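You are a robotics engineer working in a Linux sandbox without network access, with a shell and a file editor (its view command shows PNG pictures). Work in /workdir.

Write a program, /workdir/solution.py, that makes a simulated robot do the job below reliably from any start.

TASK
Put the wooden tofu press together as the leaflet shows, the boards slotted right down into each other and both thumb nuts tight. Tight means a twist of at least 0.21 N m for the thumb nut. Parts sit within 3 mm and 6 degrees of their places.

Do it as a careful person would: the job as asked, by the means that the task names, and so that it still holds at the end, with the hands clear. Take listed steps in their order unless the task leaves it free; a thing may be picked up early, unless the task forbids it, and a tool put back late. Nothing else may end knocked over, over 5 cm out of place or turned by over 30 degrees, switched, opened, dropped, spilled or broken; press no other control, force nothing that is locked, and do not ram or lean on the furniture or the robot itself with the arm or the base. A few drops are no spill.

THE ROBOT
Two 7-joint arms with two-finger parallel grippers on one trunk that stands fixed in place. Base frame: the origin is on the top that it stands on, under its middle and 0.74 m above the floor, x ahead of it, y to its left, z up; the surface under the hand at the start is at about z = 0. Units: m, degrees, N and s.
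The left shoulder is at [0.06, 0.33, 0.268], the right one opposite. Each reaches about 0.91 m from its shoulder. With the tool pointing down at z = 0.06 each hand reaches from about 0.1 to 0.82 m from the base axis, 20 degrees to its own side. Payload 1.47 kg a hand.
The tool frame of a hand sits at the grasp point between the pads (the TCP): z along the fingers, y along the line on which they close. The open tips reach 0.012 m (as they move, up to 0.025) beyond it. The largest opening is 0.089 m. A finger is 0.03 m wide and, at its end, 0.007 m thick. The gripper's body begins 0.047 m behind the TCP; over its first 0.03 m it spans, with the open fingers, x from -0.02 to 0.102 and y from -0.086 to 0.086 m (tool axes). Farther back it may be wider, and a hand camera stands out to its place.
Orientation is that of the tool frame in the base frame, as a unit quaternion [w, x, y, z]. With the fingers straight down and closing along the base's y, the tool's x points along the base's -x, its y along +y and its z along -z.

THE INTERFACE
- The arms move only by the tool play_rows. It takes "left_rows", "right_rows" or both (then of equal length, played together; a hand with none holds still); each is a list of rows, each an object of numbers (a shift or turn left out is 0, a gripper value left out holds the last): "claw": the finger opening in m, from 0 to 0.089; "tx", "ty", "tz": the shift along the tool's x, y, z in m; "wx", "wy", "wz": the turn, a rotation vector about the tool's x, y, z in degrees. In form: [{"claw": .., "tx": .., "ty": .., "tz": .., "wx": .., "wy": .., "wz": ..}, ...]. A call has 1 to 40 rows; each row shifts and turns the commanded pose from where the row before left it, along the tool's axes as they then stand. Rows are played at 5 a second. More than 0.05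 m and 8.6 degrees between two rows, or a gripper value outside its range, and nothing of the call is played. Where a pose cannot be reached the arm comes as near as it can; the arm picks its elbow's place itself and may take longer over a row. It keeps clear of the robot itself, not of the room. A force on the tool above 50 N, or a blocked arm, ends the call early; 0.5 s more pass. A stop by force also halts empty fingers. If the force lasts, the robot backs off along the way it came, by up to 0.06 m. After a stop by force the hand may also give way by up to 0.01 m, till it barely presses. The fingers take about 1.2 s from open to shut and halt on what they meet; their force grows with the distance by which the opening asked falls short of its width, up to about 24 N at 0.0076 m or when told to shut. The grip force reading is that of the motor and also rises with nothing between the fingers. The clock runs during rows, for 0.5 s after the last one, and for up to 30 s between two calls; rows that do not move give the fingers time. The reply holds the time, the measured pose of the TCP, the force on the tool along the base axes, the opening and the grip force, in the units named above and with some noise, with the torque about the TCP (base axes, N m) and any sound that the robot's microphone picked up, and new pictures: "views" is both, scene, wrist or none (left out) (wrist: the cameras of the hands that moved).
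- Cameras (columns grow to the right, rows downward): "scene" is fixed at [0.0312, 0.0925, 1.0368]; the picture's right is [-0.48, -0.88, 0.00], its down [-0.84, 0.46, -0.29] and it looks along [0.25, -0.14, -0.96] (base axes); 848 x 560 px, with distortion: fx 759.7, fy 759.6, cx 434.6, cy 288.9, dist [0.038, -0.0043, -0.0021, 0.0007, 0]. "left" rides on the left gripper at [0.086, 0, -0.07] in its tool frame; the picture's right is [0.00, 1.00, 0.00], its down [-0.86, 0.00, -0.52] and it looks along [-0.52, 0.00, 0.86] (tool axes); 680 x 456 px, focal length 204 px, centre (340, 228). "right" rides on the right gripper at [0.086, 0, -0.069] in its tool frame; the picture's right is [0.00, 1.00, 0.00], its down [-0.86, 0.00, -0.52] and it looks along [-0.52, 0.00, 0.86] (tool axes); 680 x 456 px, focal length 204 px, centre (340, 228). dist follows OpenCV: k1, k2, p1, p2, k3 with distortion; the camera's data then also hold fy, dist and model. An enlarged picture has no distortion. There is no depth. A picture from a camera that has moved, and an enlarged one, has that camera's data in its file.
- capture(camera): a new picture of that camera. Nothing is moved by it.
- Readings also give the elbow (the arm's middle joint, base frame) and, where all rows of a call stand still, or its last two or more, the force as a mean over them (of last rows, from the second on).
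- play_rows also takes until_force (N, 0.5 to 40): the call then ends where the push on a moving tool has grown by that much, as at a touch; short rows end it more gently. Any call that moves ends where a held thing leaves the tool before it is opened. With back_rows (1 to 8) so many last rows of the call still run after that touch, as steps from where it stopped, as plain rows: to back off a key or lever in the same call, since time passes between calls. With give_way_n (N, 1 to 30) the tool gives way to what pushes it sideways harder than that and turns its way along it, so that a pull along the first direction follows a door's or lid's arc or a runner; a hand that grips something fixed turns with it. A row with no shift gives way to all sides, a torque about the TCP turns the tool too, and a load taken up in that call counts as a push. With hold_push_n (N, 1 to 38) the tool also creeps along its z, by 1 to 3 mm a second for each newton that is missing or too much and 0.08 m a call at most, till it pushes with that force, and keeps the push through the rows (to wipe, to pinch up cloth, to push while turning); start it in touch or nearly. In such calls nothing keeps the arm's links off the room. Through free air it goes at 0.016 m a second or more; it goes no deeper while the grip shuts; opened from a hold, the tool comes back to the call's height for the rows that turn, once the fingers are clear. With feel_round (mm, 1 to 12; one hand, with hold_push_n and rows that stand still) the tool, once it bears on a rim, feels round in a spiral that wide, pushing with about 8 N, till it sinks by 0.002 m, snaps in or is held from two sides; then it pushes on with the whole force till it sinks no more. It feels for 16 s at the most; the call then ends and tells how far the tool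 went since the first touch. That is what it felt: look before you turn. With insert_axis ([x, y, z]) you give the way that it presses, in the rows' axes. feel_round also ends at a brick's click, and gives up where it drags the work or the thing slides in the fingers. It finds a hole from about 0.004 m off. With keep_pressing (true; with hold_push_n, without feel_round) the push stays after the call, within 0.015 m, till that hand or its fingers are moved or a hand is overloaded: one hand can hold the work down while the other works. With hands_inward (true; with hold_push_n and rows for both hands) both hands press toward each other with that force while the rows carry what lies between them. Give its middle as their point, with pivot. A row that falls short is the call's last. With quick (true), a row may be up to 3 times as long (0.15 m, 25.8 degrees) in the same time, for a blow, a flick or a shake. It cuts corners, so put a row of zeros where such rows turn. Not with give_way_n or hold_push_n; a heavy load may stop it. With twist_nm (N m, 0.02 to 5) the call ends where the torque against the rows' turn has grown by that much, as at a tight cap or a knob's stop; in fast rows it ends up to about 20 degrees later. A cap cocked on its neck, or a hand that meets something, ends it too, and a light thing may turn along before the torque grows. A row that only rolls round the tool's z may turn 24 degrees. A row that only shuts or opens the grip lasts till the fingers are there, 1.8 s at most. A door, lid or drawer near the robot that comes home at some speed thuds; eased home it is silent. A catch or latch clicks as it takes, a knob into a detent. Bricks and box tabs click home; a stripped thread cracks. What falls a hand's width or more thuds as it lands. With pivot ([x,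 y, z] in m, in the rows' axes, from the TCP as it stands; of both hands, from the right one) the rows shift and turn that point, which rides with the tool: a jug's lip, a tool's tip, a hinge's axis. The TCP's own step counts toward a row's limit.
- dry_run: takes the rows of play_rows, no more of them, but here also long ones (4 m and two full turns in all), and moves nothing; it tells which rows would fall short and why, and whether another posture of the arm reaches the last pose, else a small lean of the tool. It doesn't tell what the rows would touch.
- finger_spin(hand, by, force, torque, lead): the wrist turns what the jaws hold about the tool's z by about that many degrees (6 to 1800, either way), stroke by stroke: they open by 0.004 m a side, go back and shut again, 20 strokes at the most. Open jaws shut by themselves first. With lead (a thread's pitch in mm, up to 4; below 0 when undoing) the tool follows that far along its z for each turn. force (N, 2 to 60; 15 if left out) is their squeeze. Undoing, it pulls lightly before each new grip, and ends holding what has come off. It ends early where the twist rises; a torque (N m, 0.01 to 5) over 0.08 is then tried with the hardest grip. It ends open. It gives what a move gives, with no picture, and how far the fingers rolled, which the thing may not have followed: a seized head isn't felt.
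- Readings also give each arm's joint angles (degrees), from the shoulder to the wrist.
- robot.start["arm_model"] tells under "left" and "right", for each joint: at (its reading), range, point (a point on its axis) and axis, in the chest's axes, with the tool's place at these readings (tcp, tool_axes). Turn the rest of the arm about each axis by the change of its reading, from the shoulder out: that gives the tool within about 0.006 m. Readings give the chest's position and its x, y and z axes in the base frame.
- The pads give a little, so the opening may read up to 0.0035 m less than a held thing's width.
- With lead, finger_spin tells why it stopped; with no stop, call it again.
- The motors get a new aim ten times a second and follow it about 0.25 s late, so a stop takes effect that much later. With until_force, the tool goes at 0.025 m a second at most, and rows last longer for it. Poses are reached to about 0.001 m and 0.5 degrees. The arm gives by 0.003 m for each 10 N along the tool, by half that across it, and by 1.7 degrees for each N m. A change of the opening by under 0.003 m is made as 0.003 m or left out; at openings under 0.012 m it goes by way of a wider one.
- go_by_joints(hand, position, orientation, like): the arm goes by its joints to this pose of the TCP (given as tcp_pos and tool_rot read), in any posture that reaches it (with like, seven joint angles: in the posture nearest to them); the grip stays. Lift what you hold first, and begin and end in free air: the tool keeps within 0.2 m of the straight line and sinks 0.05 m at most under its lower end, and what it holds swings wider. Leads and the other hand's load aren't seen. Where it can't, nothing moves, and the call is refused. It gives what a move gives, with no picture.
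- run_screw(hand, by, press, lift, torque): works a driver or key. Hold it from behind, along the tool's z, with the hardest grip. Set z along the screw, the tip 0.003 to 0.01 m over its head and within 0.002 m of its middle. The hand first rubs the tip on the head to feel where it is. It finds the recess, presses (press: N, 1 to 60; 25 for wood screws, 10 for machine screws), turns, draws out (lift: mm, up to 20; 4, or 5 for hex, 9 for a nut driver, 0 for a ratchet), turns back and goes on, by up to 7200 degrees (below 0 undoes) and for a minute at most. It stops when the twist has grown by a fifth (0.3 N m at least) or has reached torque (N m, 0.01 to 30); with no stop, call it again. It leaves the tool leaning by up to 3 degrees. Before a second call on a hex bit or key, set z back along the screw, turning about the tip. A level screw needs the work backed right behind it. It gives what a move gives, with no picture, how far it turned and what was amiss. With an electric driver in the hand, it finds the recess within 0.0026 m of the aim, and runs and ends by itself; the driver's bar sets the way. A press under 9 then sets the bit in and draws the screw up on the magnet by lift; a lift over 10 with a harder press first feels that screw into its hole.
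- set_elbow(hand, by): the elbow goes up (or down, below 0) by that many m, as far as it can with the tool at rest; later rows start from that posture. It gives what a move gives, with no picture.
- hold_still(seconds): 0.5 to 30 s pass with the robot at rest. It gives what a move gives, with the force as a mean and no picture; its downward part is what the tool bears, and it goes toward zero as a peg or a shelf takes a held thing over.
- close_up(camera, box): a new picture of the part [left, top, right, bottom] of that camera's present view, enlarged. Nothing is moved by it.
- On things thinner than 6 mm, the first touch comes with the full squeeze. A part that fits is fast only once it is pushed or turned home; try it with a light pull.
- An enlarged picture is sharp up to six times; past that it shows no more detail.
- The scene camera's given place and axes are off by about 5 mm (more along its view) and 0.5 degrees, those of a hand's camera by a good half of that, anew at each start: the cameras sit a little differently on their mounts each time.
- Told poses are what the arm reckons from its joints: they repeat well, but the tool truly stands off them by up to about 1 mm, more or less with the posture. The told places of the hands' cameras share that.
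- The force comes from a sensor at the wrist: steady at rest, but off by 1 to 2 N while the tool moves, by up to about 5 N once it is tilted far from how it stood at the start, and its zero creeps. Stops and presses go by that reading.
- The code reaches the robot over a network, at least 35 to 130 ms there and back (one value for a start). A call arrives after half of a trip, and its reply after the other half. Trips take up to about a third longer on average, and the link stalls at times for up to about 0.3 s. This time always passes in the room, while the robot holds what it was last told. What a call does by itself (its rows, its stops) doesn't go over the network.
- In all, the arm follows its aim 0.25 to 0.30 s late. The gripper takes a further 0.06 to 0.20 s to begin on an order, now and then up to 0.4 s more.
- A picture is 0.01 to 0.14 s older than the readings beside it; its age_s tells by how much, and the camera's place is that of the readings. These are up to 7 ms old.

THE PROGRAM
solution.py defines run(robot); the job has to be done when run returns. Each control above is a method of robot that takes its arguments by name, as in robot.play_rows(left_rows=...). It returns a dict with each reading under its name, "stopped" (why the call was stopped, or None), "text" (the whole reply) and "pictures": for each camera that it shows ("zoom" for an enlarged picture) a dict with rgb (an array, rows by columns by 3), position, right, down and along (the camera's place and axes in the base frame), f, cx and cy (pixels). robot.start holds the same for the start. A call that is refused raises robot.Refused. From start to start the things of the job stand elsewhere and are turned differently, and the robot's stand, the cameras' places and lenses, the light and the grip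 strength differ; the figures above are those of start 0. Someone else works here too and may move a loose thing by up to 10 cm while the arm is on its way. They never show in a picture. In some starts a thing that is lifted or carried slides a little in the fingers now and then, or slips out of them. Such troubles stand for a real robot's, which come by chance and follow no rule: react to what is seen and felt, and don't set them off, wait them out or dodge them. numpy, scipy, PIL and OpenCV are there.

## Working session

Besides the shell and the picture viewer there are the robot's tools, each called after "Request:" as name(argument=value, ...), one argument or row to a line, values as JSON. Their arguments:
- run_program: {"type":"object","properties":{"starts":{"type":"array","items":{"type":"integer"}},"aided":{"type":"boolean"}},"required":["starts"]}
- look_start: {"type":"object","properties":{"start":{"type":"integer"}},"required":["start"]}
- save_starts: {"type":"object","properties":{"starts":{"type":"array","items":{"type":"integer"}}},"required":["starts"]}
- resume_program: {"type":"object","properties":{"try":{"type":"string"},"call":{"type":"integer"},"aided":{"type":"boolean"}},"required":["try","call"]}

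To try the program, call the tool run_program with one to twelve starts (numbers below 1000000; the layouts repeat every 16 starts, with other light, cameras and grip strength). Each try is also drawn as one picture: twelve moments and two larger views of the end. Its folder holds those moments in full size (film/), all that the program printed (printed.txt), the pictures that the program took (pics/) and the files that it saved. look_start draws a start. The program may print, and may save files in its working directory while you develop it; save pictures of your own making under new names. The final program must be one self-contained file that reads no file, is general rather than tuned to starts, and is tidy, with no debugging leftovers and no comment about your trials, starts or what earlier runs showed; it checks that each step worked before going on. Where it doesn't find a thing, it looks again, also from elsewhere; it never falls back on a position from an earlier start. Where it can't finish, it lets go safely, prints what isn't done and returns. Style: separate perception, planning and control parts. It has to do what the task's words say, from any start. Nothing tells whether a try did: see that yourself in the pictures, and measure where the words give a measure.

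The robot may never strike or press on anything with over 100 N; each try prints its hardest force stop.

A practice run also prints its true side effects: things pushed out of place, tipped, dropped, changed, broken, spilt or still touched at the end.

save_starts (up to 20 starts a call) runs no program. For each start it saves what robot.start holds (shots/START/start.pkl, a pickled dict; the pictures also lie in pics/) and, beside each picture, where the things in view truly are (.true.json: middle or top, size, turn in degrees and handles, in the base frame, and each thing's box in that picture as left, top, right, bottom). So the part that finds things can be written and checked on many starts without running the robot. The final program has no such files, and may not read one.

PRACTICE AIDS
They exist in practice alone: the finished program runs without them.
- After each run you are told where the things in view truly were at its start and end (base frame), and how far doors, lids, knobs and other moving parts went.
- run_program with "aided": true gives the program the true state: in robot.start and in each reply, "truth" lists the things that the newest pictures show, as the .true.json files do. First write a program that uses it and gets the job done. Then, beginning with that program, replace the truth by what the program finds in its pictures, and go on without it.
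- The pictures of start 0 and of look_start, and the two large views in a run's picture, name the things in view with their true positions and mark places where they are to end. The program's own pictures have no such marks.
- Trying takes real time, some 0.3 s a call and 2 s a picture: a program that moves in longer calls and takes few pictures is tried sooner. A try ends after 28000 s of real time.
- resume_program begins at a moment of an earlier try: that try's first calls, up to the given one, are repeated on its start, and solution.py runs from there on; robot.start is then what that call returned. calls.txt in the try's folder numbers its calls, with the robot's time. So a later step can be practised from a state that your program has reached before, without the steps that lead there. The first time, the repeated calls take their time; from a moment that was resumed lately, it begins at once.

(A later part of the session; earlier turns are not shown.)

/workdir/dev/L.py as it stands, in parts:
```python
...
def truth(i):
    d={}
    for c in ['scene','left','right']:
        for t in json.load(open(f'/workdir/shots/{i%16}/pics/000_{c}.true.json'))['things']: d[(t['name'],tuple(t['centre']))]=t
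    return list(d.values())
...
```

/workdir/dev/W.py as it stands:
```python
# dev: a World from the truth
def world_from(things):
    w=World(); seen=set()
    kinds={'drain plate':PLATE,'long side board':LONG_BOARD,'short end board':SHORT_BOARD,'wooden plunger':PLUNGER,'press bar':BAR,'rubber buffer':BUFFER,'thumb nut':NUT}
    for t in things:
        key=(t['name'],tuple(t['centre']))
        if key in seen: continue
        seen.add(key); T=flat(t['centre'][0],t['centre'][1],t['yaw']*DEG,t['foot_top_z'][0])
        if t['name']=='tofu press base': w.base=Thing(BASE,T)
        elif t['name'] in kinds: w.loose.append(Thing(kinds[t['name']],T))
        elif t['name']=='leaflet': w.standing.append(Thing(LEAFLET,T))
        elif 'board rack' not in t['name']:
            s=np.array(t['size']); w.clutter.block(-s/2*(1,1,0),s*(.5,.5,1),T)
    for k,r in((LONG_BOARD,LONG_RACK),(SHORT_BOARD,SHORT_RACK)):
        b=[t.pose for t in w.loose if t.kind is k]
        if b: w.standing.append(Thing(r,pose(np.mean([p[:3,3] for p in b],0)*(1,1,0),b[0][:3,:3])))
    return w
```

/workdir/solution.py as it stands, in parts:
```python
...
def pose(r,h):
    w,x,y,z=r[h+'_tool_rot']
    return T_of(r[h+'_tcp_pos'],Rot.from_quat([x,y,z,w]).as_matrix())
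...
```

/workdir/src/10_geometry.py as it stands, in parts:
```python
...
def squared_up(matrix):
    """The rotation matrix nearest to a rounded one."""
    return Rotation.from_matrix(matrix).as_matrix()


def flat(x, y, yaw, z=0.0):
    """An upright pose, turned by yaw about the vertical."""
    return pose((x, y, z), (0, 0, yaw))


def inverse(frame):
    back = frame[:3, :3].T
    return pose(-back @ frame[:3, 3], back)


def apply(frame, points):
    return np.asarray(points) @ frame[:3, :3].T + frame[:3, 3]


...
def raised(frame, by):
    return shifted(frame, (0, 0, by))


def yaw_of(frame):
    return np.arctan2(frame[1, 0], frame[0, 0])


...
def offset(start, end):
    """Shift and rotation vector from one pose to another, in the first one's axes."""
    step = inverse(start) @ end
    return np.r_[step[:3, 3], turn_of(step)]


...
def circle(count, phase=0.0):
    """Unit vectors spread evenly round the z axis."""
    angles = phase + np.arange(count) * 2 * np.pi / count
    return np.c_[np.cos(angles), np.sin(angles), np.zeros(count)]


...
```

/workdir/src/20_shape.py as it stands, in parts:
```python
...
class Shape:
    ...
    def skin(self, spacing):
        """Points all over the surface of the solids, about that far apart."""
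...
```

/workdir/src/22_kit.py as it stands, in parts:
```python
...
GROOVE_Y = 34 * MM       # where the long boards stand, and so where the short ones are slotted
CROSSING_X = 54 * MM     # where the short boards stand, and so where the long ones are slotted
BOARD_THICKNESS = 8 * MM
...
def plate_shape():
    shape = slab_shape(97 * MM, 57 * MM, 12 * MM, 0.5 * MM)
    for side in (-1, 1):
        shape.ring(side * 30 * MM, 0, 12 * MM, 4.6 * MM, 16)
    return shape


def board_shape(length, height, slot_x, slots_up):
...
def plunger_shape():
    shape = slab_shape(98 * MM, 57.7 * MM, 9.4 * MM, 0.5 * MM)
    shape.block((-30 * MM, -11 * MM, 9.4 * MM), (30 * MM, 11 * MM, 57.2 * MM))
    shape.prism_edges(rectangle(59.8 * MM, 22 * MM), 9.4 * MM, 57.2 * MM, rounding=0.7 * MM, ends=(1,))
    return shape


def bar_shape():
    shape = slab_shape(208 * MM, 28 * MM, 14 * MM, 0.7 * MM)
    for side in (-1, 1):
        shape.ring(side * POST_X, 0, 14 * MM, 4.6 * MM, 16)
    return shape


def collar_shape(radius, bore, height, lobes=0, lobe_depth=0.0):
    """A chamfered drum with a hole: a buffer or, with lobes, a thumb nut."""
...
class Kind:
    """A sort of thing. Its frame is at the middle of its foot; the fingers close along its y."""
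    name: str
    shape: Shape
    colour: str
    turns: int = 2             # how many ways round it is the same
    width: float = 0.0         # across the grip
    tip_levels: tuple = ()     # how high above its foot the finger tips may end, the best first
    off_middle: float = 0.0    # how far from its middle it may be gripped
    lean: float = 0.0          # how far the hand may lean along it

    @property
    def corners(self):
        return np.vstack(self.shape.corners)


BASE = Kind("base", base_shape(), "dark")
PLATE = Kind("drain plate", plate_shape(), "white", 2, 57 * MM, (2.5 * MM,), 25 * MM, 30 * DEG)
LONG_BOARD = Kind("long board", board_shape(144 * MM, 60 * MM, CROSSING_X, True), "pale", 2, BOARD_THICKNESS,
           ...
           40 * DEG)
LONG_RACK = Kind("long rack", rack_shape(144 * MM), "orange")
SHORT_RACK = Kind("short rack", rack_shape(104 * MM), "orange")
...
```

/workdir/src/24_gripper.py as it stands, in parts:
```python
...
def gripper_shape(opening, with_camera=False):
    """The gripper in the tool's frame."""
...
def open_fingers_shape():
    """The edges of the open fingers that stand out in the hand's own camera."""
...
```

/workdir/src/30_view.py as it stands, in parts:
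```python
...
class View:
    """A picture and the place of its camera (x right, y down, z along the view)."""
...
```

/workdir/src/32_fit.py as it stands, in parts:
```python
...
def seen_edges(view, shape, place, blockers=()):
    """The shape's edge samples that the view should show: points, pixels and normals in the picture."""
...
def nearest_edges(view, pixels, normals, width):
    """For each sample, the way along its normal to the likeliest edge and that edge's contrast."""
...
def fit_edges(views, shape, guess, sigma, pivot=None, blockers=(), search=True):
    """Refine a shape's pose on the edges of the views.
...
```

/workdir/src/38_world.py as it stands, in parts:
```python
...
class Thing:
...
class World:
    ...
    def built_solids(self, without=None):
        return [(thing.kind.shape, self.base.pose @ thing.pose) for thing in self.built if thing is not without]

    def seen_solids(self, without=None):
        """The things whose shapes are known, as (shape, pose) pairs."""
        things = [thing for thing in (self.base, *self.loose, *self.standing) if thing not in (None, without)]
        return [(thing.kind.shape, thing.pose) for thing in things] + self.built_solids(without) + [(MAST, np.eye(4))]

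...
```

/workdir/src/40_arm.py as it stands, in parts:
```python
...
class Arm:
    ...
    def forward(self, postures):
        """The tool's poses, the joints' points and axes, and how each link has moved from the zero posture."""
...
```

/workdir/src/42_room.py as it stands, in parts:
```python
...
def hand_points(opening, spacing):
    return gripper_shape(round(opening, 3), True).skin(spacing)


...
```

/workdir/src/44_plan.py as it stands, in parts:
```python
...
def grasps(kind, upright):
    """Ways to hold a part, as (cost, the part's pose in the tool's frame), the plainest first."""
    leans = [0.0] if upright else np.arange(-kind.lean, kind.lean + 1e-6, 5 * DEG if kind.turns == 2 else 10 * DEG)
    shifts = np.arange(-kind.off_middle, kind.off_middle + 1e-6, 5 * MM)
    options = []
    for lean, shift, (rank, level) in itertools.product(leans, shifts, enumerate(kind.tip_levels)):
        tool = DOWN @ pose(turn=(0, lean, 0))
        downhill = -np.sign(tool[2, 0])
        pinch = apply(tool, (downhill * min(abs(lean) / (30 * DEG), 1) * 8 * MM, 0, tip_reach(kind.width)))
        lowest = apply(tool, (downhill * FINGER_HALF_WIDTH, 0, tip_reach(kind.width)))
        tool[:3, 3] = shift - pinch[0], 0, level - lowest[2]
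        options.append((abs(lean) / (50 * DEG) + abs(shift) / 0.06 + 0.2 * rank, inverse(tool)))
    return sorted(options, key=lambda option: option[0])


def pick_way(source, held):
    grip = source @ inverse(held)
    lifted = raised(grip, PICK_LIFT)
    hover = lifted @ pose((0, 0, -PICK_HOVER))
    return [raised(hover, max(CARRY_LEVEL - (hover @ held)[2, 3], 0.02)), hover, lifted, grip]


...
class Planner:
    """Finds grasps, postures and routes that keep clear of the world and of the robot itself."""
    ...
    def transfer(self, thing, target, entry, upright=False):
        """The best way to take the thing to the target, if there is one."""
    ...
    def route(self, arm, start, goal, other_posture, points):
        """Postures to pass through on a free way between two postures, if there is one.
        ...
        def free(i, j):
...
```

```bash
cd /workdir; cat dev/lib0.py; cat mont.py; cat start0/pics/000_scene.json | head -50; python3 -c "
import json
for t in json.load(open('shots/0/pics/000_scene.true.json'))['things']: print(t)
"
```

```text
import numpy as np, cv2, pickle, time
from scipy.spatial.transform import Rotation as Rot
def T_of(p, R):
    T=np.eye(4); T[:3,:3]=R; T[:3,3]=p; return T
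def down(p, yaw=0, tilt=0):
    """yaw 0: tool x along -x. tilt>0 raises the camera side."""
    R=Rot.from_euler('z',yaw,degrees=True).as_matrix()@np.diag([-1.,1,-1])@Rot.from_euler('y',tilt,degrees=True).as_matrix()
    return T_of(p,R)
def pose(r,h):
    w,x,y,z=r[h+'_tool_rot']
    return T_of(r[h+'_tcp_pos'],Rot.from_quat([x,y,z,w]).as_matrix())
def rows_to(A,B,step=0.04,turn=8,claw=None):
    rv=Rot.from_matrix(A[:3,:3].T@B[:3,:3]).as_rotvec(); d=B[:3,3]-A[:3,3]
    n=int(max(1,np.ceil(np.linalg.norm(d)/step),np.ceil(np.degrees(np.linalg.norm(rv))/turn)))
    out=[];R=A[:3,:3]
    for i in range(n):
        t=R.T@d/n; w=np.degrees(rv/n)
        row=dict(tx=t[0],ty=t[1],tz=t[2],wx=w[0],wy=w[1],wz=w[2])
        row={k:float(v) for k,v in row.items()}
        if claw is not None: row['claw']=claw
        out.append(row); R=R@Rot.from_rotvec(rv/n).as_matrix()
    return out
class X:
    def __init__(s,robot):
        s.robot=robot; s.r=dict(robot.start); s.shots=[]
    def upd(s,r):
        s.r.update({k:v for k,v in r.items() if k!='pictures'}); return r
    def go(s,h,B,claw=None,step=0.04,**kw):
        rows=rows_to(pose(s.r,h),B,claw=claw,step=step)
        while rows:
            t=time.time()
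            r=s.upd(s.robot.play_rows(**{h+'_rows':rows[:40]},**kw)); rows=rows[40:]
        P=pose(r,h)
        print(h,'go',np.round(B[:3,3],4),'err mm',np.round((P[:3,3]-B[:3,3])*1e3,1),'deg',np.round(np.degrees(Rot.from_matrix(B[:3,:3].T@P[:3,:3]).as_rotvec()),2),r['stopped'],r[h+'_joint angles'],'t',r['time_s'],'real %.1f'%(time.time()-t))
        return r
    def shot(s,h,name,box=None):
        t=time.time()
        r=s.robot.capture(camera=h) if box is None else s.robot.close_up(camera=h,box=[float(b) for b in box])
        p=r['pictures'][h if box is None else 'zoom']
        s.shots.append(dict(p,name=name,hand=h,state={k:v for k,v in s.r.items() if k not in('pictures','text','arm_model')}))
        print('shot',name,p['rgb'].shape,p['f'],p['cx'],p['cy'],'real %.1f'%(time.time()-t))
        return p
    def zoom(s,h,name,pt,z):
        T=pose(s.r,h); c=T[:3,3]+T[:3,:3]@[0.086,0,-0.0695]
        Rc=T[:3,:3]@np.array([[0,1,0],[-0.8569,0,-0.5155],[-0.5155,0,0.8569]]).T
        q=Rc.T@(np.array(pt)-c); u=340+204*q[0]/q[2]; v=228+204*q[1]/q[2]
        u=np.clip(u,340/z,680-340/z); v=np.clip(v,228/z,456-228/z)
        return s.shot(h,name,[u-340/z,v-228/z,u+340/z,v+228/z])
    def save(s): pickle.dump(s.shots,open('shots.pkl','wb'))

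def _rot(axis, ang):
    K=np.array([[0,-axis[2],axis[1]],[axis[2],0,-axis[0]],[-axis[1],axis[0],0]])
    return np.eye(3)+np.sin(ang)[:,None,None]*K+(1-np.cos(ang))[:,None,None]*(K@K)
class Chain:
    def __init__(s,m):
        s.at=np.radians(m['at']); s.lim=np.radians(m['range'])
        s.p=np.array(m['point'])+[0,0,.268]; s.a=np.array(m['axis']); s.a/=np.linalg.norm(s.a,axis=1)[:,None]
        s.tcp=np.array(m['tcp'])+[0,0,.268]; s.R=Rot.from_matrix(np.array(m['tool_axes']).T).as_matrix()
    def fk(s,q):
        R=np.tile(np.eye(3),(len(q),1,1)); t=np.zeros((len(q),3)); P=[];A=[]
        for i in range(7):
            P.append(R@s.p[i]+t); A.append(R@s.a[i])
            R=R@_rot(s.a[i],q[:,i]-s.at[i]); t=P[-1]-R@s.p[i]
        return R@s.R,R@s.tcp+t,np.stack(P,1),np.stack(A,1)
    def ik(s,T):
        az=np.arctan2(*(T[:3,3]-s.p[0])[1::-1])*s.a[0][2]
        q=np.array([[az+d,-.3,-d,2.1,e,1.2,w] for d in(-.8,0,.8) for w in(-2.4,-.8,.8,2.4) for e in (0,-1.5,1.5)])
        for it in range(80):
            R,t,P,A=s.fk(q); J=np.concatenate([np.cross(A,t[:,None]-P),A*.3],2).transpose(0,2,1)
            e=np.c_[T[:3,3]-t,.3*Rot.from_matrix(T[:3,:3]@R.transpose(0,2,1)).as_rotvec()]
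            g=-q*np.array([0,0,.1,0,.1,0,0])*(it<60)
            d=(J.transpose(0,2,1)@np.linalg.solve(J@J.transpose(0,2,1)+1e-4*np.eye(6),(e-(J@g[...,None])[...,0])[...,None]))[...,0]+g
            q=np.clip(q+d/np.maximum(1,np.abs(d).max(1)/.3)[:,None],s.lim[:,0]+.1,s.lim[:,1]-.1)
        ok=np.linalg.norm(e,axis=1)<1e-3
        if not ok.any(): return None
        c=np.where(ok,np.abs(q[:,2])+np.abs(q[:,4])*.5+.1*np.abs(q[:,6]),99)
        return np.degrees(q[np.argmin(c)])
def _jump(s,h,B):
    q=Chain(s.robot.start['arm_model'][h]).ik(B) if not hasattr(s,'model') else Chain(s.model[h]).ik(B)
    x,y,z,w=Rot.from_matrix(B[:3,:3]).as_quat(); t=time.time(); q0=s.r[h+'_joint angles']; t0=s.r['time_s']
    try:
        r=s.upd(s.robot.go_by_joints(hand=h,position=[float(v) for v in B[:3,3]],orientation=[float(v) for v in(w,x,y,z)],**({} if q is None else dict(like=[float(v) for v in q]))))
    except s.robot.Refused as e:
        print('REFUSED',h,np.round(B[:3,3],3),q,e); return None
    P=pose(r,h)
    print(h,'jump',np.round(B[:3,3],3),'err',np.round((P[:3,3]-B[:3,3])*1e3,1),np.round(np.degrees(Rot.from_matrix(B[:3,:3].T@P[:3,:3]).as_rotvec()),2),r['stopped'],'dq',None if q is None else np.round(np.abs(q-r[h+'_joint angles']).max(),1),'moved',np.round(np.abs(np.array(q0)-r[h+'_joint angles']).max()),'dt %.1f'%(r['time_s']-t0),'real %.1f'%(time.time()-t))
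    return r
X.jump=_jump
def _claw(s,h,w): return s.upd(s.robot.play_rows(**{h+'_rows':[dict(claw=w)]}))
X.claw=_claw
def _szoom(s,name,pt,z):
    p=s.robot.start['pictures']['scene']
    q=(np.asarray(pt)-p['position'])@np.array([p['right'],p['down'],p['along']]).T
    u,v=p['cx']+p['f']*q[0]/q[2],p['cy']+p['f']*q[1]/q[2]
    u=np.clip(u,424/z,848-424/z); v=np.clip(v,280/z,560-280/z)
    return s.shot('scene',name,[u-424/z,v-280/z,u+424/z,v+280/z])
X.szoom=_szoom
import sys, cv2, numpy as np
def mont(files, out, cols=2, w=None):
    ims=[cv2.imread(f) if isinstance(f,str) else f for f in files]
    if w: ims=[cv2.resize(i,(w,int(i.shape[0]*w/i.shape[1])),interpolation=cv2.INTER_AREA) for i in ims]
    H=max(i.shape[0] for i in ims); W=max(i.shape[1] for i in ims)
    rows=(len(ims)+cols-1)//cols
    o=np.zeros((H*rows,W*cols,3),np.uint8)
    for k,i in enumerate(ims):
        o[k//cols*H:k//cols*H+i.shape[0],k%cols*W:k%cols*W+i.shape[1]]=i
    cv2.imwrite(out,o)
if __name__=='__main__':
    mont(sys.argv[4:],sys.argv[1],int(sys.argv[2]),int(sys.argv[3]) or None)
{"position": [0.0312, 0.0925, 1.0368], "right": [-0.4836, -0.8753, 0.0], "down": [-0.8374, 0.4627, -0.291], "along": [0.2547, -0.1407, -0.9567], "f": 759.7, "cx": 434.6, "cy": 288.9, "fy": 759.6, "dist": [0.038, -0.0043, -0.0021, 0.0007, 0], "model": "radial", "age_s": 0.028}{'name': 'tofu press base', 'centre': [0.266, 0.01, 0.067], 'size': [0.22, 0.116, 0.134], 'yaw': 79.0, 'tilt': 0, 'foot_top_z': [0.0, 0.134], 'box': [310, 268, 488, 397]}
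{'name': 'drain plate', 'centre': [0.169, 0.215, 0.006], 'size': [0.097, 0.057, 0.012], 'yaw': -87.0, 'tilt': 0, 'foot_top_z': [0.0, 0.012], 'box': [255, 430, 341, 508]}
{'name': 'long side board', 'centre': [0.403, -0.149, 0.04], 'size': [0.144, 0.008, 0.06], 'yaw': 176.0, 'tilt': 0, 'foot_top_z': [0.01, 0.07], 'box': [426, 139, 477, 241]}
{'name': 'short end board', 'centre': [0.352, -0.304, 0.035], 'size': [0.104, 0.008, 0.05], 'yaw': -156.0, 'tilt': 0, 'foot_top_z': [0.01, 0.06], 'box': [528, 144, 597, 200]}
{'name': 'long side board', 'centre': [0.4, -0.191, 0.04], 'size': [0.144, 0.008, 0.06], 'yaw': 176.0, 'tilt': 0, 'foot_top_z': [0.01, 0.07], 'box': [452, 128, 504, 230]}
{'name': 'short end board', 'centre': [0.369, -0.342, 0.035], 'size': [0.104, 0.008, 0.05], 'yaw': -156.0, 'tilt': 0, 'foot_top_z': [0.01, 0.06], 'box': [544, 122, 613, 179]}
{'name': 'wooden plunger', 'centre': [0.423, 0.221, 0.029], 'size': [0.097, 0.057, 0.058], 'yaw': -93.0, 'tilt': 0, 'foot_top_z': [0.0, 0.058], 'box': [173, 276, 254, 342]}
{'name': 'press bar', 'centre': [0.451, -0.002, 0.007], 'size': [0.208, 0.028, 0.014], 'yaw': 95.0, 'tilt': 0, 'foot_top_z': [0.0, 0.014], 'box': [278, 174, 410, 268]}
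{'name': 'rubber buffer', 'centre': [0.342, 0.241, 0.008], 'size': [0.022, 0.022, 0.016], 'yaw': 53.0, 'tilt': 0, 'foot_top_z': [0.0, 0.016], 'box': [215, 357, 234, 375]}
{'name': 'rubber buffer', 'centre': [0.212, 0.302, 0.008], 'size': [0.022, 0.022, 0.016], 'yaw': 35.0, 'tilt': 0, 'foot_top_z': [0.0, 0.016], 'box': [214, 464, 234, 482]}
{'name': 'thumb nut', 'centre': [0.212, -0.161, 0.009], 'size': [0.032, 0.032, 0.018], 'yaw': 72.0, 'tilt': 0, 'foot_top_z': [0.0, 0.018], 'box': [513, 294, 536, 318]}
{'name': 'thumb nut', 'centre': [0.147, -0.216, 0.009], 'size': [0.032, 0.032, 0.018], 'yaw': 69.0, 'tilt': 0, 'foot_top_z': [0.0, 0.018], 'box': [571, 314, 595, 338]}
{'name': 'iron pot prong', 'centre': [0.345, 0.425, 0.044], 'size': [0.062, 0.006, 0.068], 'yaw': -180.0, 'tilt': 0, 'foot_top_z': [0.01, 0.078], 'box': [61, 402, 104, 452]}
{'name': 'iron pot prong', 'centre': [0.345, 0.465, 0.044], 'size': [0.062, 0.006, 0.068], 'yaw': -180.0, 'tilt': 0, 'foot_top_z': [0.01, 0.078], 'box': [30, 418, 74, 467]}
{'name': 'leaflet', 'centre': [0.606, 0.021, 0.133], 'size': [0.42, 0.193, 0.265], 'yaw': -91.0, 'tilt': 0, 'foot_top_z': [0.0, 0.265], 'box': [52, -5, 438, 260]}
{'name': 'long board rack', 'centre': [0.402, -0.17, 0.01], 'size': [0.08, 0.166, 0.02], 'yaw': -94.0, 'tilt': 0, 'foot_top_z': [0.0, 0.02], 'box': [415, 142, 512, 255]}
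```

View /workdir/start0/pics/000_scene.png

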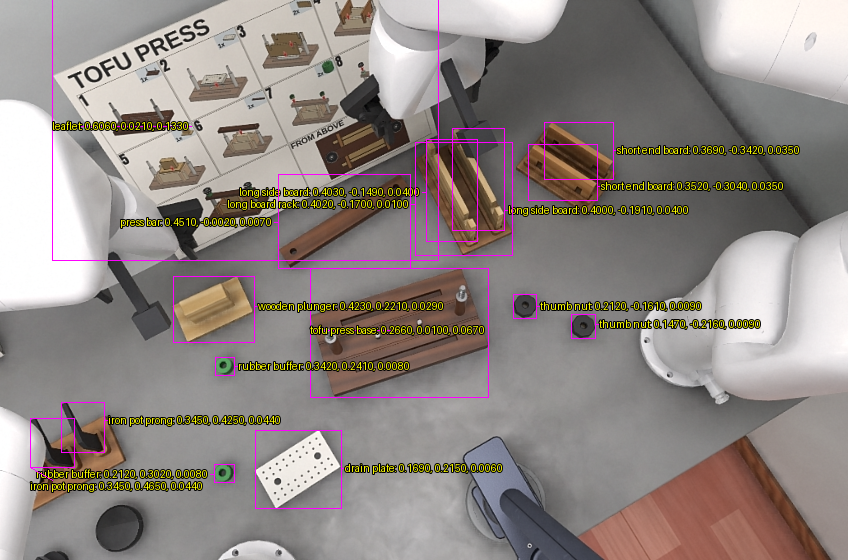

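```bash
cd /workdir; python3 - <<'EOF'
import re
p='src/22_kit.py'; s=open(p).read()
s=s.replace("""    tip_levels: tuple = ()     # how high above its foot the finger tips may end, the best first
    off_middle: float = 0.0    # how far from its middle it may be gripped
""","""    tip_level: float = 0.0     # how high above its foot the finger tips end
    span: tuple = (0, 0)       # from and to how far off its middle it may be gripped
""")
a=s.index('PLATE = Kind'); b=s.index('LONG_RACK = Kind')
s=s[:a]+'''PLATE = Kind("drain plate", plate_shape(), "white", 2, 57 * MM, 2.5 * MM, (0, 30 * MM), 30 * DEG)
LONG_BOARD = Kind("long board", board_shape(144 * MM, 60 * MM, CROSSING_X, True), "pale", 2, BOARD_THICKNESS,
                  35 * MM, (0, 25 * MM), 30 * DEG)
# Between a post and the long boards there is no room for a finger, so a short board is taken by its end.
SHORT_BOARD = Kind("short board", board_shape(104 * MM, 50 * MM, GROOVE_Y, False), "orange", 2, BOARD_THICKNESS,
                   22 * MM, (55.5 * MM, 55.5 * MM))
PLUNGER = Kind("plunger", plunger_shape(), "pale", 2, 22 * MM, 41 * MM, (0, 10 * MM), 30 * DEG)
BAR = Kind("press bar", bar_shape(), "dark", 2, 28 * MM, 2.5 * MM, (0, 30 * MM), 30 * DEG)
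BUFFER = Kind("buffer", collar_shape(11 * MM, 4.6 * MM, 16 * MM), "green", 8, 22 * MM, 3 * MM, (0, 0), 40 * DEG)
NUT = Kind("thumb nut", collar_shape(16 * MM, 4.35 * MM, 18 * MM, 8, 0.065), "black", 8, 31 * MM, 3 * MM, (0, 0),
           40 * DEG)
'''+s[b:]
open(p,'w').write(s)
p='src/44_plan.py'; s=open(p).read()
s=s.replace("""    shifts = np.arange(-kind.off_middle, kind.off_middle + 1e-6, 5 * MM)
    options = []
    for lean, shift, (rank, level) in itertools.product(leans, shifts, enumerate(kind.tip_levels)):
""","""    shifts = np.arange(kind.span[0], kind.span[1] + 1e-6, 5 * MM)
    options = []
    for lean, shift in itertools.product(leans, np.union1d(-shifts, shifts)):
""")
s=s.replace("""shift - pinch[0], 0, level - lowest[2]
        options.append((abs(lean) / (50 * DEG) + abs(shift) / 0.06 + 0.2 * rank, inverse(tool)))""","""shift - pinch[0], 0, kind.tip_level - lowest[2]
        options.append((abs(lean) / (50 * DEG) + abs(shift) / 0.06, inverse(tool)))""")
open(p,'w').write(s)
EOF
export OMP_NUM_THREADS=1; (timeout 550 python3 dev/plan_test.py 0 1 2 3 4 5 6 7 > /tmp/p1.txt 2>&1 &) ; timeout 550 python3 dev/plan_test.py 8 9 10 11 12 13 14 15 > /tmp/p2.txt 2>&1; sleep 10; cat /tmp/p1.txt /tmp/p2.txt
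```

```text
0 drain R c1.3 l-5 s-29 r11 3s | long  R c1.3 l10 s-2 r11 3s | long  R c0.0 l0 s0 r11 0s | short R c4.3 l0 s-56 r11 0s | short R c2.8 l0 s-56 r11 0s | plung L c0.0 l0 s0 r11 0s | press L c0.0 l0 s0 r11 0s | buffe L c0.1 l0 s0 r21 1s | buffe R c0.4 l0 s0 r11 0s | thumb L c0.2 l0 s0 r11 1s | thumb L c0.3 l0 s0 r11 1s
1 drain L c1.1 l-5 s-29 r21 4s | long  R c1.3 l10 s-2 r21 3s | long  R c0.1 l0 s0 r21 0s | short R c4.6 l0 s-56 r21 0s | short R c2.7 l0 s-56 rX1 0s | plung L c0.0 l0 s0 r11 0s | press L c0.0 l0 s0 r11 0s | buffe L c0.3 l0 s0 r11 1s | buffe R c0.2 l0 s0 r11 0s | thumb L c0.3 l0 s0 r11 0s | thumb L c0.2 l0 s0 r11 0s
2 drain R c1.1 l-5 s-29 r11 3s | long  R c1.4 l-10 s2 r11 6s | long  L c0.3 l0 s0 r11 0s | short R c4.4 l0 s-56 r11 0s | short R c2.9 l0 s-56 r21 1s | plung L c0.1 l0 s0 r11 0s | press R c0.0 l0 s0 r11 1s | buffe L c0.8 l-30 s4 rXX 5s | buffe R c0.5 l-20 s3 r11 1s | thumb L c0.6 l0 s0 r11 0s | thumb L c0.7 l0 s0 r11 1s
3 drain R c1.3 l-5 s-29 r11 3s | long  R c1.3 l10 s-2 r21 3s | long  R c0.0 l0 s0 r11 0s | short R c4.2 l0 s-56 r21 0s | short R c2.7 l0 s-56 rX1 0s | plung L c0.0 l0 s0 r21 0s | press L c0.0 l0 s0 r11 0s | buffe L c0.2 l0 s0 r11 0s | buffe R c1.2 l40 s-3 r11 1s | thumb L c0.1 l0 s0 r11 0s | thumb L c0.4 l0 s0 r11 0s
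4 drain L c1.0 l-5 s-29 r11 2s | long  R c1.4 l0 s0 r11 5s | long  R c0.0 l0 s0 r11 0s | short NONE [ 0.191 -0.402] 0s | short R c3.5 l0 s-56 r21 0s | plung R c0.6 l5 s-1 r11 5s | press R c0.4 l0 s-10 r11 1s | buffe R c0.0 l0 s0 r11 0s | buffe R c0.6 l0 s0 r11 0s | thumb L c0.3 l0 s0 r11 0s | thumb R c0.3 l0 s0 r11 1s
5 drain R c1.2 l-5 s-29 r11 4s | long  R c1.3 l10 s-2 r11 3s | long  R c0.0 l0 s0 r11 0s | short R c4.2 l0 s-56 r11 0s | short R c2.7 l0 s-56 r21 0s | plung L c0.0 l0 s0 r21 0s | press L c0.2 l0 s-10 r11 0s | buffe L c0.2 l0 s0 r21 1s | buffe unseen | thumb L c0.2 l0 s0 r11 0s | thumb L c0.3 l0 s0 r11 0s
6 drain R c1.1 l-5 s-29 r11 2s | long  R c1.4 l5 s-1 r11 3s | long  R c0.0 l0 s0 r11 0s | short R c4.1 l0 s-56 r11 0s | short R c2.8 l0 s-56 r11 0s | plung L c0.1 l0 s0 r11 0s | press R c0.0 l0 s0 r11 0s | buffe L c0.3 l0 s0 r11 0s | buffe R c0.5 l-20 s3 r11 1s | thumb L c0.3 l0 s0 r11 0s | thumb L c0.3 l0 s0 r11 1s
7 drain R c1.3 l-5 s-29 r11 4s | long  R c1.3 l5 s-1 r11 3s | long  R c0.0 l0 s0 r11 0s | short R c4.2 l0 s-56 r11 1s | short R c2.7 l0 s-56 r21 0s | plung L c0.0 l0 s0 r21 0s | press L c0.0 l0 s0 r11 0s | buffe L c0.1 l0 s0 r11 0s | buffe L c0.2 l0 s0 r11 1s | thumb L c0.3 l0 s0 r11 1s | thumb L c0.3 l0 s0 r11 0s
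8 drain R c1.9 l5 s-31 r12 3s | long  R c1.4 l15 s-3 r11 5s | long  R c0.2 l0 s0 r11 0s | short R c4.1 l0 s-56 r11 1s | short R c3.1 l0 s56 rX1 1s | plung L c0.7 l-20 s3 r21 6s | press R c0.3 l0 s0 r11 0s | buffe L c0.2 l0 s0 r11 1s | buffe L c0.6 l-20 s3 r13 3s | thumb L c0.3 l0 s0 r11 1s | thumb NONE [ 0.096 -0.007] 0s
9 drain R c1.2 l-5 s-29 r11 4s | long  R c1.7 l-20 s3 r11 11s | long  R c0.2 l0 s0 r11 0s | short R c4.2 l0 s-56 r11 0s | short R c2.9 l0 s-56 r11 1s | plung L c0.2 l0 s0 r11 0s | press R c0.6 l0 s-20 r11 4s | buffe R c0.0 l0 s0 r11 0s | buffe R c0.3 l0 s0 r11 1s | thumb NONE [ 0.112 -0.252] 1s | thumb unseen
10 drain NONE [0.171 0.312] 4s | long  L c1.4 l15 s-3 r11 3s | long  R c0.1 l0 s0 r11 0s | short L c4.6 l0 s-56 r11 0s | short L c3.0 l0 s-56 r11 0s | plung L c0.2 l0 s0 r11 0s | press L c0.1 l0 s0 r11 0s | buffe L c0.8 l-20 s3 r21 2s | buffe R c0.6 l10 s-2 r11 1s | thumb L c0.7 l0 s0 r12 1s | thumb L c0.4 l0 s0 r11 1s
11 drain R c1.2 l-5 s-29 r11 3s | long  R c1.4 l-15 s3 r11 6s | long  R c0.0 l0 s0 r11 0s | short R c5.1 l0 s-56 r21 0s | short R c3.2 l0 s-56 r11 0s | plung L c0.1 l0 s0 r11 0s | press R c0.0 l0 s0 r11 0s | buffe L c0.7 l-30 s4 r11 1s | buffe R c0.1 l0 s0 r11 1s | thumb L c0.5 l0 s0 r11 1s | thumb L c0.8 l0 s0 r11 1s
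12 drain R c1.1 l-5 s-29 r11 2s | long  R c1.4 l10 s-2 r11 3s | long  R c0.0 l0 s0 r11 0s | short R c4.1 l0 s-56 r11 0s | short R c2.8 l0 s-56 r11 0s | plung L c0.0 l0 s0 r11 0s | press L c0.7 l0 s-25 r11 2s | buffe L c0.1 l0 s0 r11 1s | buffe L c0.1 l0 s0 r11 0s | thumb L c0.2 l0 s0 r11 1s | thumb L c0.7 l0 s0 r11 1s
13 drain L c1.5 l-5 s-29 rXX 5s | long  R c1.4 l5 s-1 r11 4s | long  R c0.2 l0 s0 r11 0s | short R c4.3 l0 s-56 r11 0s | short R c2.9 l0 s-56 r21 0s | plung L c0.1 l0 s0 r21 0s | press R c0.0 l0 s0 r11 0s | buffe R c0.4 l-10 s2 r11 1s | buffe R c0.4 l0 s0 r11 1s | thumb L c0.2 l0 s0 r11 0s | thumb L c0.5 l0 s0 r11 0s
14 drain R c1.0 l-5 s-29 r11 1s | long  R c1.3 l0 s0 r11 4s | long  R c0.0 l0 s0 r11 0s | short R c4.1 l0 s-56 r11 0s | short R c2.7 l0 s-56 r11 0s | plung L c0.1 l0 s0 r11 0s | press L c0.1 l0 s0 r11 0s | buffe R c0.3 l0 s0 r11 0s | buffe R c0.2 l0 s0 r11 0s | thumb L c0.2 l0 s0 r11 0s | thumb unseen
15 drain R c1.2 l-5 s-29 r11 3s | long  R c1.5 l-20 s3 r11 7s | long  R c0.2 l0 s0 r11 0s | short R c4.1 l0 s-56 r11 0s | short R c2.8 l0 s-56 r11 0s | plung L c0.2 l0 s0 r11 0s | press R c0.3 l0 s-5 r11 1s | buffe L c1.9 l0 s0 r11 2s | buffe R c0.3 l0 s0 r11 1s | thumb NONE [ 0.12  -0.458] 0s | thumb R c0.4 l0 s0 r11 1s
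```

```bash
cd /workdir; cat > src/50_hand.py <<'EOF'
# =============================================================================
# Control
# =============================================================================


class Setback(Exception):
    """Something did not work out; the text says what."""


class Hand:
    """One arm with its gripper and its camera."""

    SETTLE = [{}, {}]      # still rows, in which the arm catches up with its aim
    SWING = 60 * DEG       # the most that a joint turns in one move by joints
    SHARPEST = 6.0

    def __init__(self, robot, name):
        self.robot, self.name = robot, name
        chest = pose(robot.start["chest position"], squared_up(np.transpose(robot.start["chest axes"])))
        self.arm = Arm(robot.start["arm_model"][name], chest)
        self.read(robot.start)
        self.wide = View(robot.start["pictures"][name])
        self.mount = inverse(self.tool) @ self.wide.told
        self.correction = np.eye(4)

    def read(self, reply):
        w, *xyz = reply[f"{self.name}_tool_rot"]
        self.tool = pose(reply[f"{self.name}_tcp_pos"], Rotation.from_quat([*xyz, w]).as_matrix())
        self.posture = np.radians(reply[f"{self.name}_joint angles"])
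        self.opening = reply[f"{self.name}_gripper_width"]
        self.force = np.array(reply[f"{self.name}_force"])
        self.stopped = reply.get("stopped")
        return reply

    @property
    def blocker(self):
        return gripper_shape(round(self.opening, 3)), self.tool

    def play(self, rows, **options):
        return self.read(self.robot.play_rows(**{f"{self.name}_rows": rows}, **options))

    def rows_to(self, goal, step, turn):
        way = offset(self.tool, goal)
        count = int(max(np.linalg.norm(way[:3]) / step, np.linalg.norm(way[3:]) / turn)) + 1
        axes = [pose(turn=way[3:] * k / count)[:3, :3] for k in range(count)]
        return [dict(zip(("tx", "ty", "tz", "wx", "wy", "wz"), np.r_[way[:3] @ ax, way[3:] / DEG].astype(float) / count))
                for ax in axes]

    def move(self, goal, step=0.02, turn=4 * DEG, **options):
        """Go straight to the goal, by that step a row; tells whether the way was free."""
        rows = self.rows_to(goal, step, turn) + self.SETTLE
        for first in range(0, len(rows), 40):
            self.play(rows[first:first + 40], **options)
            if self.stopped:
                return False
        return True

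    def set_opening(self, opening):
        self.play([{"claw": float(opening)}])

    def swing(self, postures):
        """Go by the joints through the postures."""
        for goal in postures:
            pieces = int(np.abs(goal - self.posture).max() / self.SWING) + 1
            for posture in np.linspace(self.posture, goal, pieces + 1)[1:]:
                tool = self.arm.forward(posture[None])[0][0]
                *xyz, w = Rotation.from_matrix(tool[:3, :3]).as_quat().tolist()
                self.read(self.robot.go_by_joints(hand=self.name, position=tool[:3, 3].tolist(), orientation=[w, *xyz],
                                                  like=np.degrees(posture).tolist()))
                if self.stopped or np.abs(posture - self.posture).max() > 12 * DEG:
                    return False
        return True

    def noted(self, picture):
        view = View(picture, self.correction)
        self.tool = view.told @ inverse(self.mount)
        return view

    def glance(self):
        """The camera's whole view."""
        return self.noted(self.robot.capture(camera=self.name)["pictures"][self.name])

    def look_at(self, points, margin=8 * MM):
        """An enlarged view of the points and of that much round them."""
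        camera = self.tool @ self.mount @ self.correction
        local = apply(inverse(camera), points)
        depth = np.maximum(local[:, 2:], 0.03)
        size = self.wide.size
        low, high = (np.clip(bound(self.wide.centre + self.wide.focal * (local[:, :2] + sign * margin) / depth, 0),
                             0, size) for bound, sign in ((np.min, -1), (np.max, 1)))
        half = size / 2 * max(((high - low) / size).max(), 1 / self.SHARPEST)
        middle = np.clip((low + high) / 2, half, size - half)
        box = np.r_[middle - half, middle + half].round(1).tolist()
        return self.noted(self.robot.close_up(camera=self.name, box=box)["pictures"]["zoom"])

    def calibrate(self):
        """Find how the camera really sits, from how it sees the open fingers."""
        shape = open_fingers_shape()
        view = self.look_at(apply(self.tool, shape.samples[:, :3]), 12 * MM)
        fit = fit_edges([view], shape, self.tool, [3 * MM, 3 * MM, 5 * MM] + 3 * [0.6 * DEG], view.frame)
        self.correction = inverse(view.told) @ self.tool @ inverse(fit.pose) @ view.frame
        return fit
EOF
cat > dev/build.py <<'EOF'
import glob,sys
# usage: build.py [dev files appended...]
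src='\n\n\n'.join(open(f).read().strip('\n') for f in sorted(glob.glob('/workdir/src/*.py')))+'\n'
for f in sys.argv[1:]: src+='\n\n'+open(f).read()
open('/workdir/solution.py','w').write(src); compile(src,'solution.py','exec'); print(len(src.splitlines()),'lines')
EOF
cat > dev/x1.py <<'EOF'
import json,pickle,time
np.set_printoptions(precision=2,suppress=True,linewidth=200)
exec(open('/workdir/dev/W.py').read())
def mmdeg(v): return np.r_[v[:3]/MM,v[3:]/DEG]
def truth(i):
    d={}
    for c in ['scene','left','right']:
        for t in json.load(open(f'/workdir/shots/{i%16}/pics/000_{c}.true.json'))['things']: d[(t['name'],tuple(t['centre']))]=t
    return list(d.values())
def draw(view,items):
    im=np.clip(view.rgb[...,::-1],0,255).astype(np.uint8).copy()
    for shape,place,b in items:
        pts,pix,nrm=seen_edges(view,shape,place,b)
        if not len(pts): continue
        way,c=nearest_edges(view,pix,nrm,1.5)
        for p,w,k in zip(pix,way,c):
            cv2.circle(im,tuple(np.round(p*16).astype(int)),16,(0,255,0) if abs(w)<1.3 and k>EDGE_CONTRAST else (0,0,255),-1,cv2.LINE_AA,4)
    return im
NS=[0]
def dump(tag,views,items):
    for v in views:
        cv2.imwrite('d%03d_%s.png'%(NS[0],tag),draw(v,items)); NS[0]+=1
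def run(robot):
    import os
    n=int(os.getcwd().split('start')[-1].split('_')[0])
    world=world_from(truth(n)); hands=[Hand(robot,h) for h in('left','right')]
    P=Planner([h.arm for h in hands],world)
    for h in hands:
        f=h.calibrate(); print('cal',h.name,f.support,mmdeg(offset(np.eye(4),h.correction)))
    def other(h): return hands[1-hands.index(h)]
    def travel(h,goal,pts):
        r=P.route(h.arm,h.posture,goal,other(h).posture,pts)
        ok=h.swing(r)
        if not ok: print('SWING',h.stopped,np.degrees(goal-h.posture))
    def park(h):
        if np.abs(h.posture-PARKED)[:6].max()>.1: travel(h,np.r_[PARKED[:6],h.posture[6]],hand_points(h.opening,.018))
    for k,st in enumerate(STEPS[:int(open('/workdir/dev/n.txt').read())]):
        kind=st.kind
        opts=[(P.transfer(t,world.base.pose@st.seat,st.entry,kind is NUT),t) for t in world.loose if t.kind is kind]
        tr,thing=min([o for o in opts if o[0]],key=lambda o:o[0].cost)
        h=next(h for h in hands if h.arm is tr.arm); park(other(h))
        print('==',k,kind.name,h.name,'cost %.1f'%tr.cost)
        h.set_opening(kind.width+FINGER_SLACK)
        travel(h,tr.pick.posture,hand_points(h.opening,.018))
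        source=tr.source; held=tr.held
        h.move(tr.pick.way[1])
        views=[h.look_at(apply(source,kind.corners),12*MM)]
        bl=[h.blocker]+world.seen_solids(thing)
        f=fit_edges(views,kind.shape,source,[3*MM,3*MM,1*MM,0,0,2*DEG if kind.turns==2 else 20*DEG*(kind is NUT)],None,bl)
        print('source %.2f'%f.support,f.count,mmdeg(offset(source,f.pose)),mmdeg(f.spread)); dump('src',views,[(kind.shape,f.pose,bl)])
        source=f.pose
        way=pick_way(source,held)
        h.move(way[1]); h.move(way[2],.01,until_force=5); ok=h.move(way[3],.004,until_force=4)
        print('at grip',ok,mmdeg(offset(way[3],h.tool)),h.force)
        h.set_opening(0); r=h.play([{},{}]); print('gripped',h.opening,r[h.name+'_gripper_force'],h.force,mmdeg(offset(way[3],h.tool)))
        held=inverse(h.tool)@source; world.loose.remove(thing)
        h.move(way[2],.005); h.move(way[1]); h.move(way[0]); print('lifted',h.opening,h.stopped)
        travel(h,tr.place.posture,np.r_[hand_points(h.opening,.018),apply(held,kind.shape.skin(.012))])
        seat=inverse(world.base.pose)@tr.target
        h.move(tr.place.way[1])
        for it in range(4):
            views=[h.look_at(apply(world.base.pose,BASE.corners)),h.look_at(np.r_[apply(h.tool@held,kind.corners),apply(raised(world.base.pose@seat,st.entry),kind.corners*(1,1,0))])]
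            pf=fit_edges(views,kind.shape,h.tool@held,[2*MM,.5*MM,1.5*MM,.3*DEG,1.5*DEG,.3*DEG],h.tool,[h.blocker])
            bl=[h.blocker,(kind.shape,pf.pose)]+world.built_solids()
            bf=fit_edges(views,BASE.shape,world.base.pose,[2*MM,2*MM,1*MM,.1*DEG,.1*DEG,.7*DEG],None,bl)
            print(' held %.2f'%pf.support,pf.count,mmdeg(offset(inverse(held),inverse(pf.pose)@h.tool)),'base %.2f'%bf.support,bf.count,mmdeg(offset(world.base.pose,bf.pose)))
            dump('place',views,[(kind.shape,pf.pose,[h.blocker]),(BASE.shape,bf.pose,bl)])
            held=inverse(h.tool)@pf.pose; world.base.pose=flat(*bf.pose[:2,3],yaw_of(bf.pose),bf.pose[2,3])
            goal=raised(bf.pose@seat@inverse(held),st.entry+6*MM)
            err=offset(goal@held,h.tool@held); print(' err',mmdeg(err))
            if it and np.linalg.norm(err[:2])<.2*MM and np.abs(err[3:]).max()<.2*DEG: break
            h.move(goal,.01)
        end=raised(h.tool,-err[2]-st.entry-6*MM)
        ok=h.move(raised(end,-2*MM),.002,until_force=4)
        print('down',ok,h.stopped,mmdeg(offset(end@held,h.tool@held)),h.force,h.opening)
        if kind is NUT: return
        h.set_opening(kind.width+FINGER_SLACK)
        world.built.append(Thing(kind,seat))
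        h.move(raised(h.tool,st.entry+22*MM),.01,until_force=5)
        views=[h.look_at(apply(world.base.pose,BASE.corners)),h.look_at(apply(world.base.pose@seat,kind.corners))]
        bl=[h.blocker]+world.built_solids()
        bf=fit_edges(views,BASE.shape,world.base.pose,[2*MM,2*MM,1*MM,.1*DEG,.1*DEG,.7*DEG],None,bl)
        bl2=[h.blocker]+world.seen_solids(world.built[-1])
        pf=fit_edges(views,kind.shape,bf.pose@seat,[1*MM,1*MM,2*MM,1*DEG,1*DEG,1*DEG],None,bl2)
        print('after: base',mmdeg(offset(world.base.pose,bf.pose)),'part %.2f'%pf.support,mmdeg(offset(bf.pose@seat,pf.pose)))
        dump('after',views,[(kind.shape,pf.pose,bl2),(BASE.shape,bf.pose,bl)])
        h.move(tr.place.way[0])
EOF
echo 3 > dev/n.txt; python3 dev/build.py dev/x1.py
```

```text
1227 lines
```

Request:
run_program(
  starts=[0],
  aided=true,
)

```text
start 0: the program ran to its end; ended at 146 s after 107 calls; force stops 0; side effects: none; picture: runs/013_start0/film.png
truly, at the start (base frame, m): tofu press base middle [0.266, 0.01, 0.067], turned 79.0 degrees; drain plate middle [0.169, 0.215, 0.006], turned -87.0 degrees; long side board middle [0.403, -0.149, 0.04], turned 176.0 degrees; short end board middle [0.352, -0.304, 0.035], turned -156.0 degrees; long side board middle [0.4, -0.191, 0.04], turned 176.0 degrees; short end board middle [0.369, -0.342, 0.035], turned -156.0 degrees; wooden plunger middle [0.423, 0.221, 0.029], turned -93.0 degrees; press bar middle [0.451, -0.002, 0.007], turned 95.0 degrees; rubber buffer middle [0.342, 0.241, 0.008], turned 53.0 degrees; rubber buffer middle [0.212, 0.302, 0.008], turned 35.0 degrees; thumb nut middle [0.212, -0.161, 0.009], turned 72.0 degrees; thumb nut middle [0.147, -0.216, 0.009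], turned 69.0 degrees; iron pot prong middle [0.345, 0.425, 0.044], turned -180.0 degrees; iron pot prong middle [0.345, 0.465, 0.044], turned -180.0 degrees; leaflet middle [0.606, 0.021, 0.133], turned -91.0 degrees; long board rack middle [0.402, -0.17, 0.01], turned -94.0 degrees
truly, at the end (base frame, m): tofu press base middle [0.266, 0.01, 0.067], turned 79.0 degrees; drain plate middle [0.266, 0.011, 0.029], turned 79.0 degrees; long side board middle [0.232, 0.017, 0.043], turned -101.0 degrees; short end board middle [0.352, -0.304, 0.035], turned -156.0 degrees; long side board middle [0.299, 0.004, 0.043], turned -101.0 degrees; short end board middle [0.369, -0.342, 0.035], turned -156.0 degrees; wooden plunger middle [0.423, 0.221, 0.029], turned -93.0 degrees; press bar middle [0.451, -0.002, 0.007], turned 95.0 degrees; rubber buffer middle [0.342, 0.241, 0.008], turned 53.0 degrees; rubber buffer middle [0.212, 0.302, 0.008], turned 35.0 degrees; thumb nut middle [0.212, -0.161, 0.009], turned 72.0 degrees; thumb nut middle [0.147, -0.216, 0.009], turned 69.0 degrees; long board rack middle [0.401, -0.172, 0.01], turned -95.0 degrees; leaflet middle [0.606, 0.021, 0.133], turned -91.0 degrees; short board rack middle [0.361, -0.323, 0.01], turned -66.0 degrees
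0.0573
after: base [-0.22  0.14 -0.13  0.12 -0.08 -0.04] part 1.00 [-1.02  0.09  0.66  0.03 -0.09  0.12]
== 1 long board right cost 1.2
source 0.90 159 [ 0.15  0.98  0.21  0.    0.   -0.06] [0.21 0.07 0.63 0.   0.   0.09]
at grip True [-0.03 -0.41 -0.61 -0.18  0.05  0.3 ] [ 0.  -0.1  0.1]
gripped 0.0081 23.5 [0.1 0.4 0.2] [-0.04 -0.51 -0.61 -0.06  0.05  0.3 ]
lifted 0.0081 None
 held 0.91 267 [-0.22  0.26 -0.97 -0.01  0.09 -0.17] base 0.95 563 [-0.04  0.06  0.15  0.02 -0.05  0.04]
 err [ 1.54  1.34 14.55 -0.24 -0.27  0.05]
 held 0.94 275 [ 0.15  0.09 -0.72 -0.06 -0.25 -0.1 ] base 0.93 502 [-0.04 -0.28  0.56  0.02 -0.04 -0.  ]
 err [-0.79 -0.74 -1.17 -0.15  0.52 -0.06]
 held 0.93 273 [-0.01  0.01 -0.08  0.03 -0.04 -0.04] base 0.92 511 [ 0.13 -0.3   0.01  0.02 -0.05  0.02]
 err [ 0.07  0.53 -0.38  0.19 -0.08 -0.1 ]
 held 0.92 271 [ 0.03  0.01 -0.06 -0.06  0.04 -0.01] base 0.91 505 [ 0.01  0.12 -0.02  0.01 -0.03 -0.01]
 err [-0.23 -0.49  0.49  0.13 -0.11 -0.09]
down False stopped in row 14 (right hand): the force on the tool changed by as much as was asked; the commanded pose now lies on the row's line, as far along as the tool got [-0.26 -0.63  6.99 -0.02  0.16  0.  ] [ 0.   0.3 -0.4] 0.0081
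after: base [ 0.2   0.75 -0.77  0.01 -0.03  0.07] part 0.92 [ 0.01 -0.61 -1.01 -0.87  0.32 -0.1 ]
== 2 long board right cost 0.0
source 0.92 200 [-0.    1.82  0.14  0.    0.   -0.39] [0.24 0.07 0.73 0.   0.   0.07]
at grip True [ 0.14  0.17 -0.49 -0.23  0.01 -0.15] [0.3 0.3 0.2]
gripped 0.0081 24.2 [0.2 0.1 0.4] [ 0.15  0.27 -0.39 -0.23  0.01  0.43]
lifted 0.0081 None
 held 0.94 268 [-0.11 -0.3  -0.69  0.17 -0.05 -0.41] base 0.91 317 [ 0.15  0.72 -0.7  -0.01 -0.06 -0.04]
 err [ 0.94  1.68 15.93 -0.18 -0.11 -0.  ]
 held 0.95 272 [-0.12  0.01  0.27 -0.11 -0.19 -0.06] base 0.86 287 [-0.43 -0.   -0.12 -0.01 -0.07  0.01]
 err [-0.65 -0.44  0.31 -0.29  0.07 -0.07]
 held 0.94 269 [ 0.03 -0.    0.01  0.   -0.03 -0.  ] base 0.88 285 [ 0.45 -0.26  0.02 -0.03 -0.05  0.07]
 err [ 0.57  0.63  0.33  0.19 -0.01  0.34]
 held 0.93 267 [-0.06 -0.    0.11 -0.03 -0.03 -0.01] base 0.86 284 [-0.12 -0.05  0.16 -0.02 -0.07  0.02]
 err [-0.38 -0.09 -0.22  0.14 -0.01 -0.19]
down False stopped in row 12 (right hand): the force on the tool changed by as much as was asked; the commanded pose now lies on the row's line, as far along as the tool got [0.35 0.05 8.18 0.   0.   0.  ] [ 0.5  0.  -0.1] 0.0081
after: base [-0.01  0.15 -0.09 -0.01 -0.08 -0.04] part 0.91 [ 0.08 -0.56 -1.03 -0.47  0.22 -0.08]
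```

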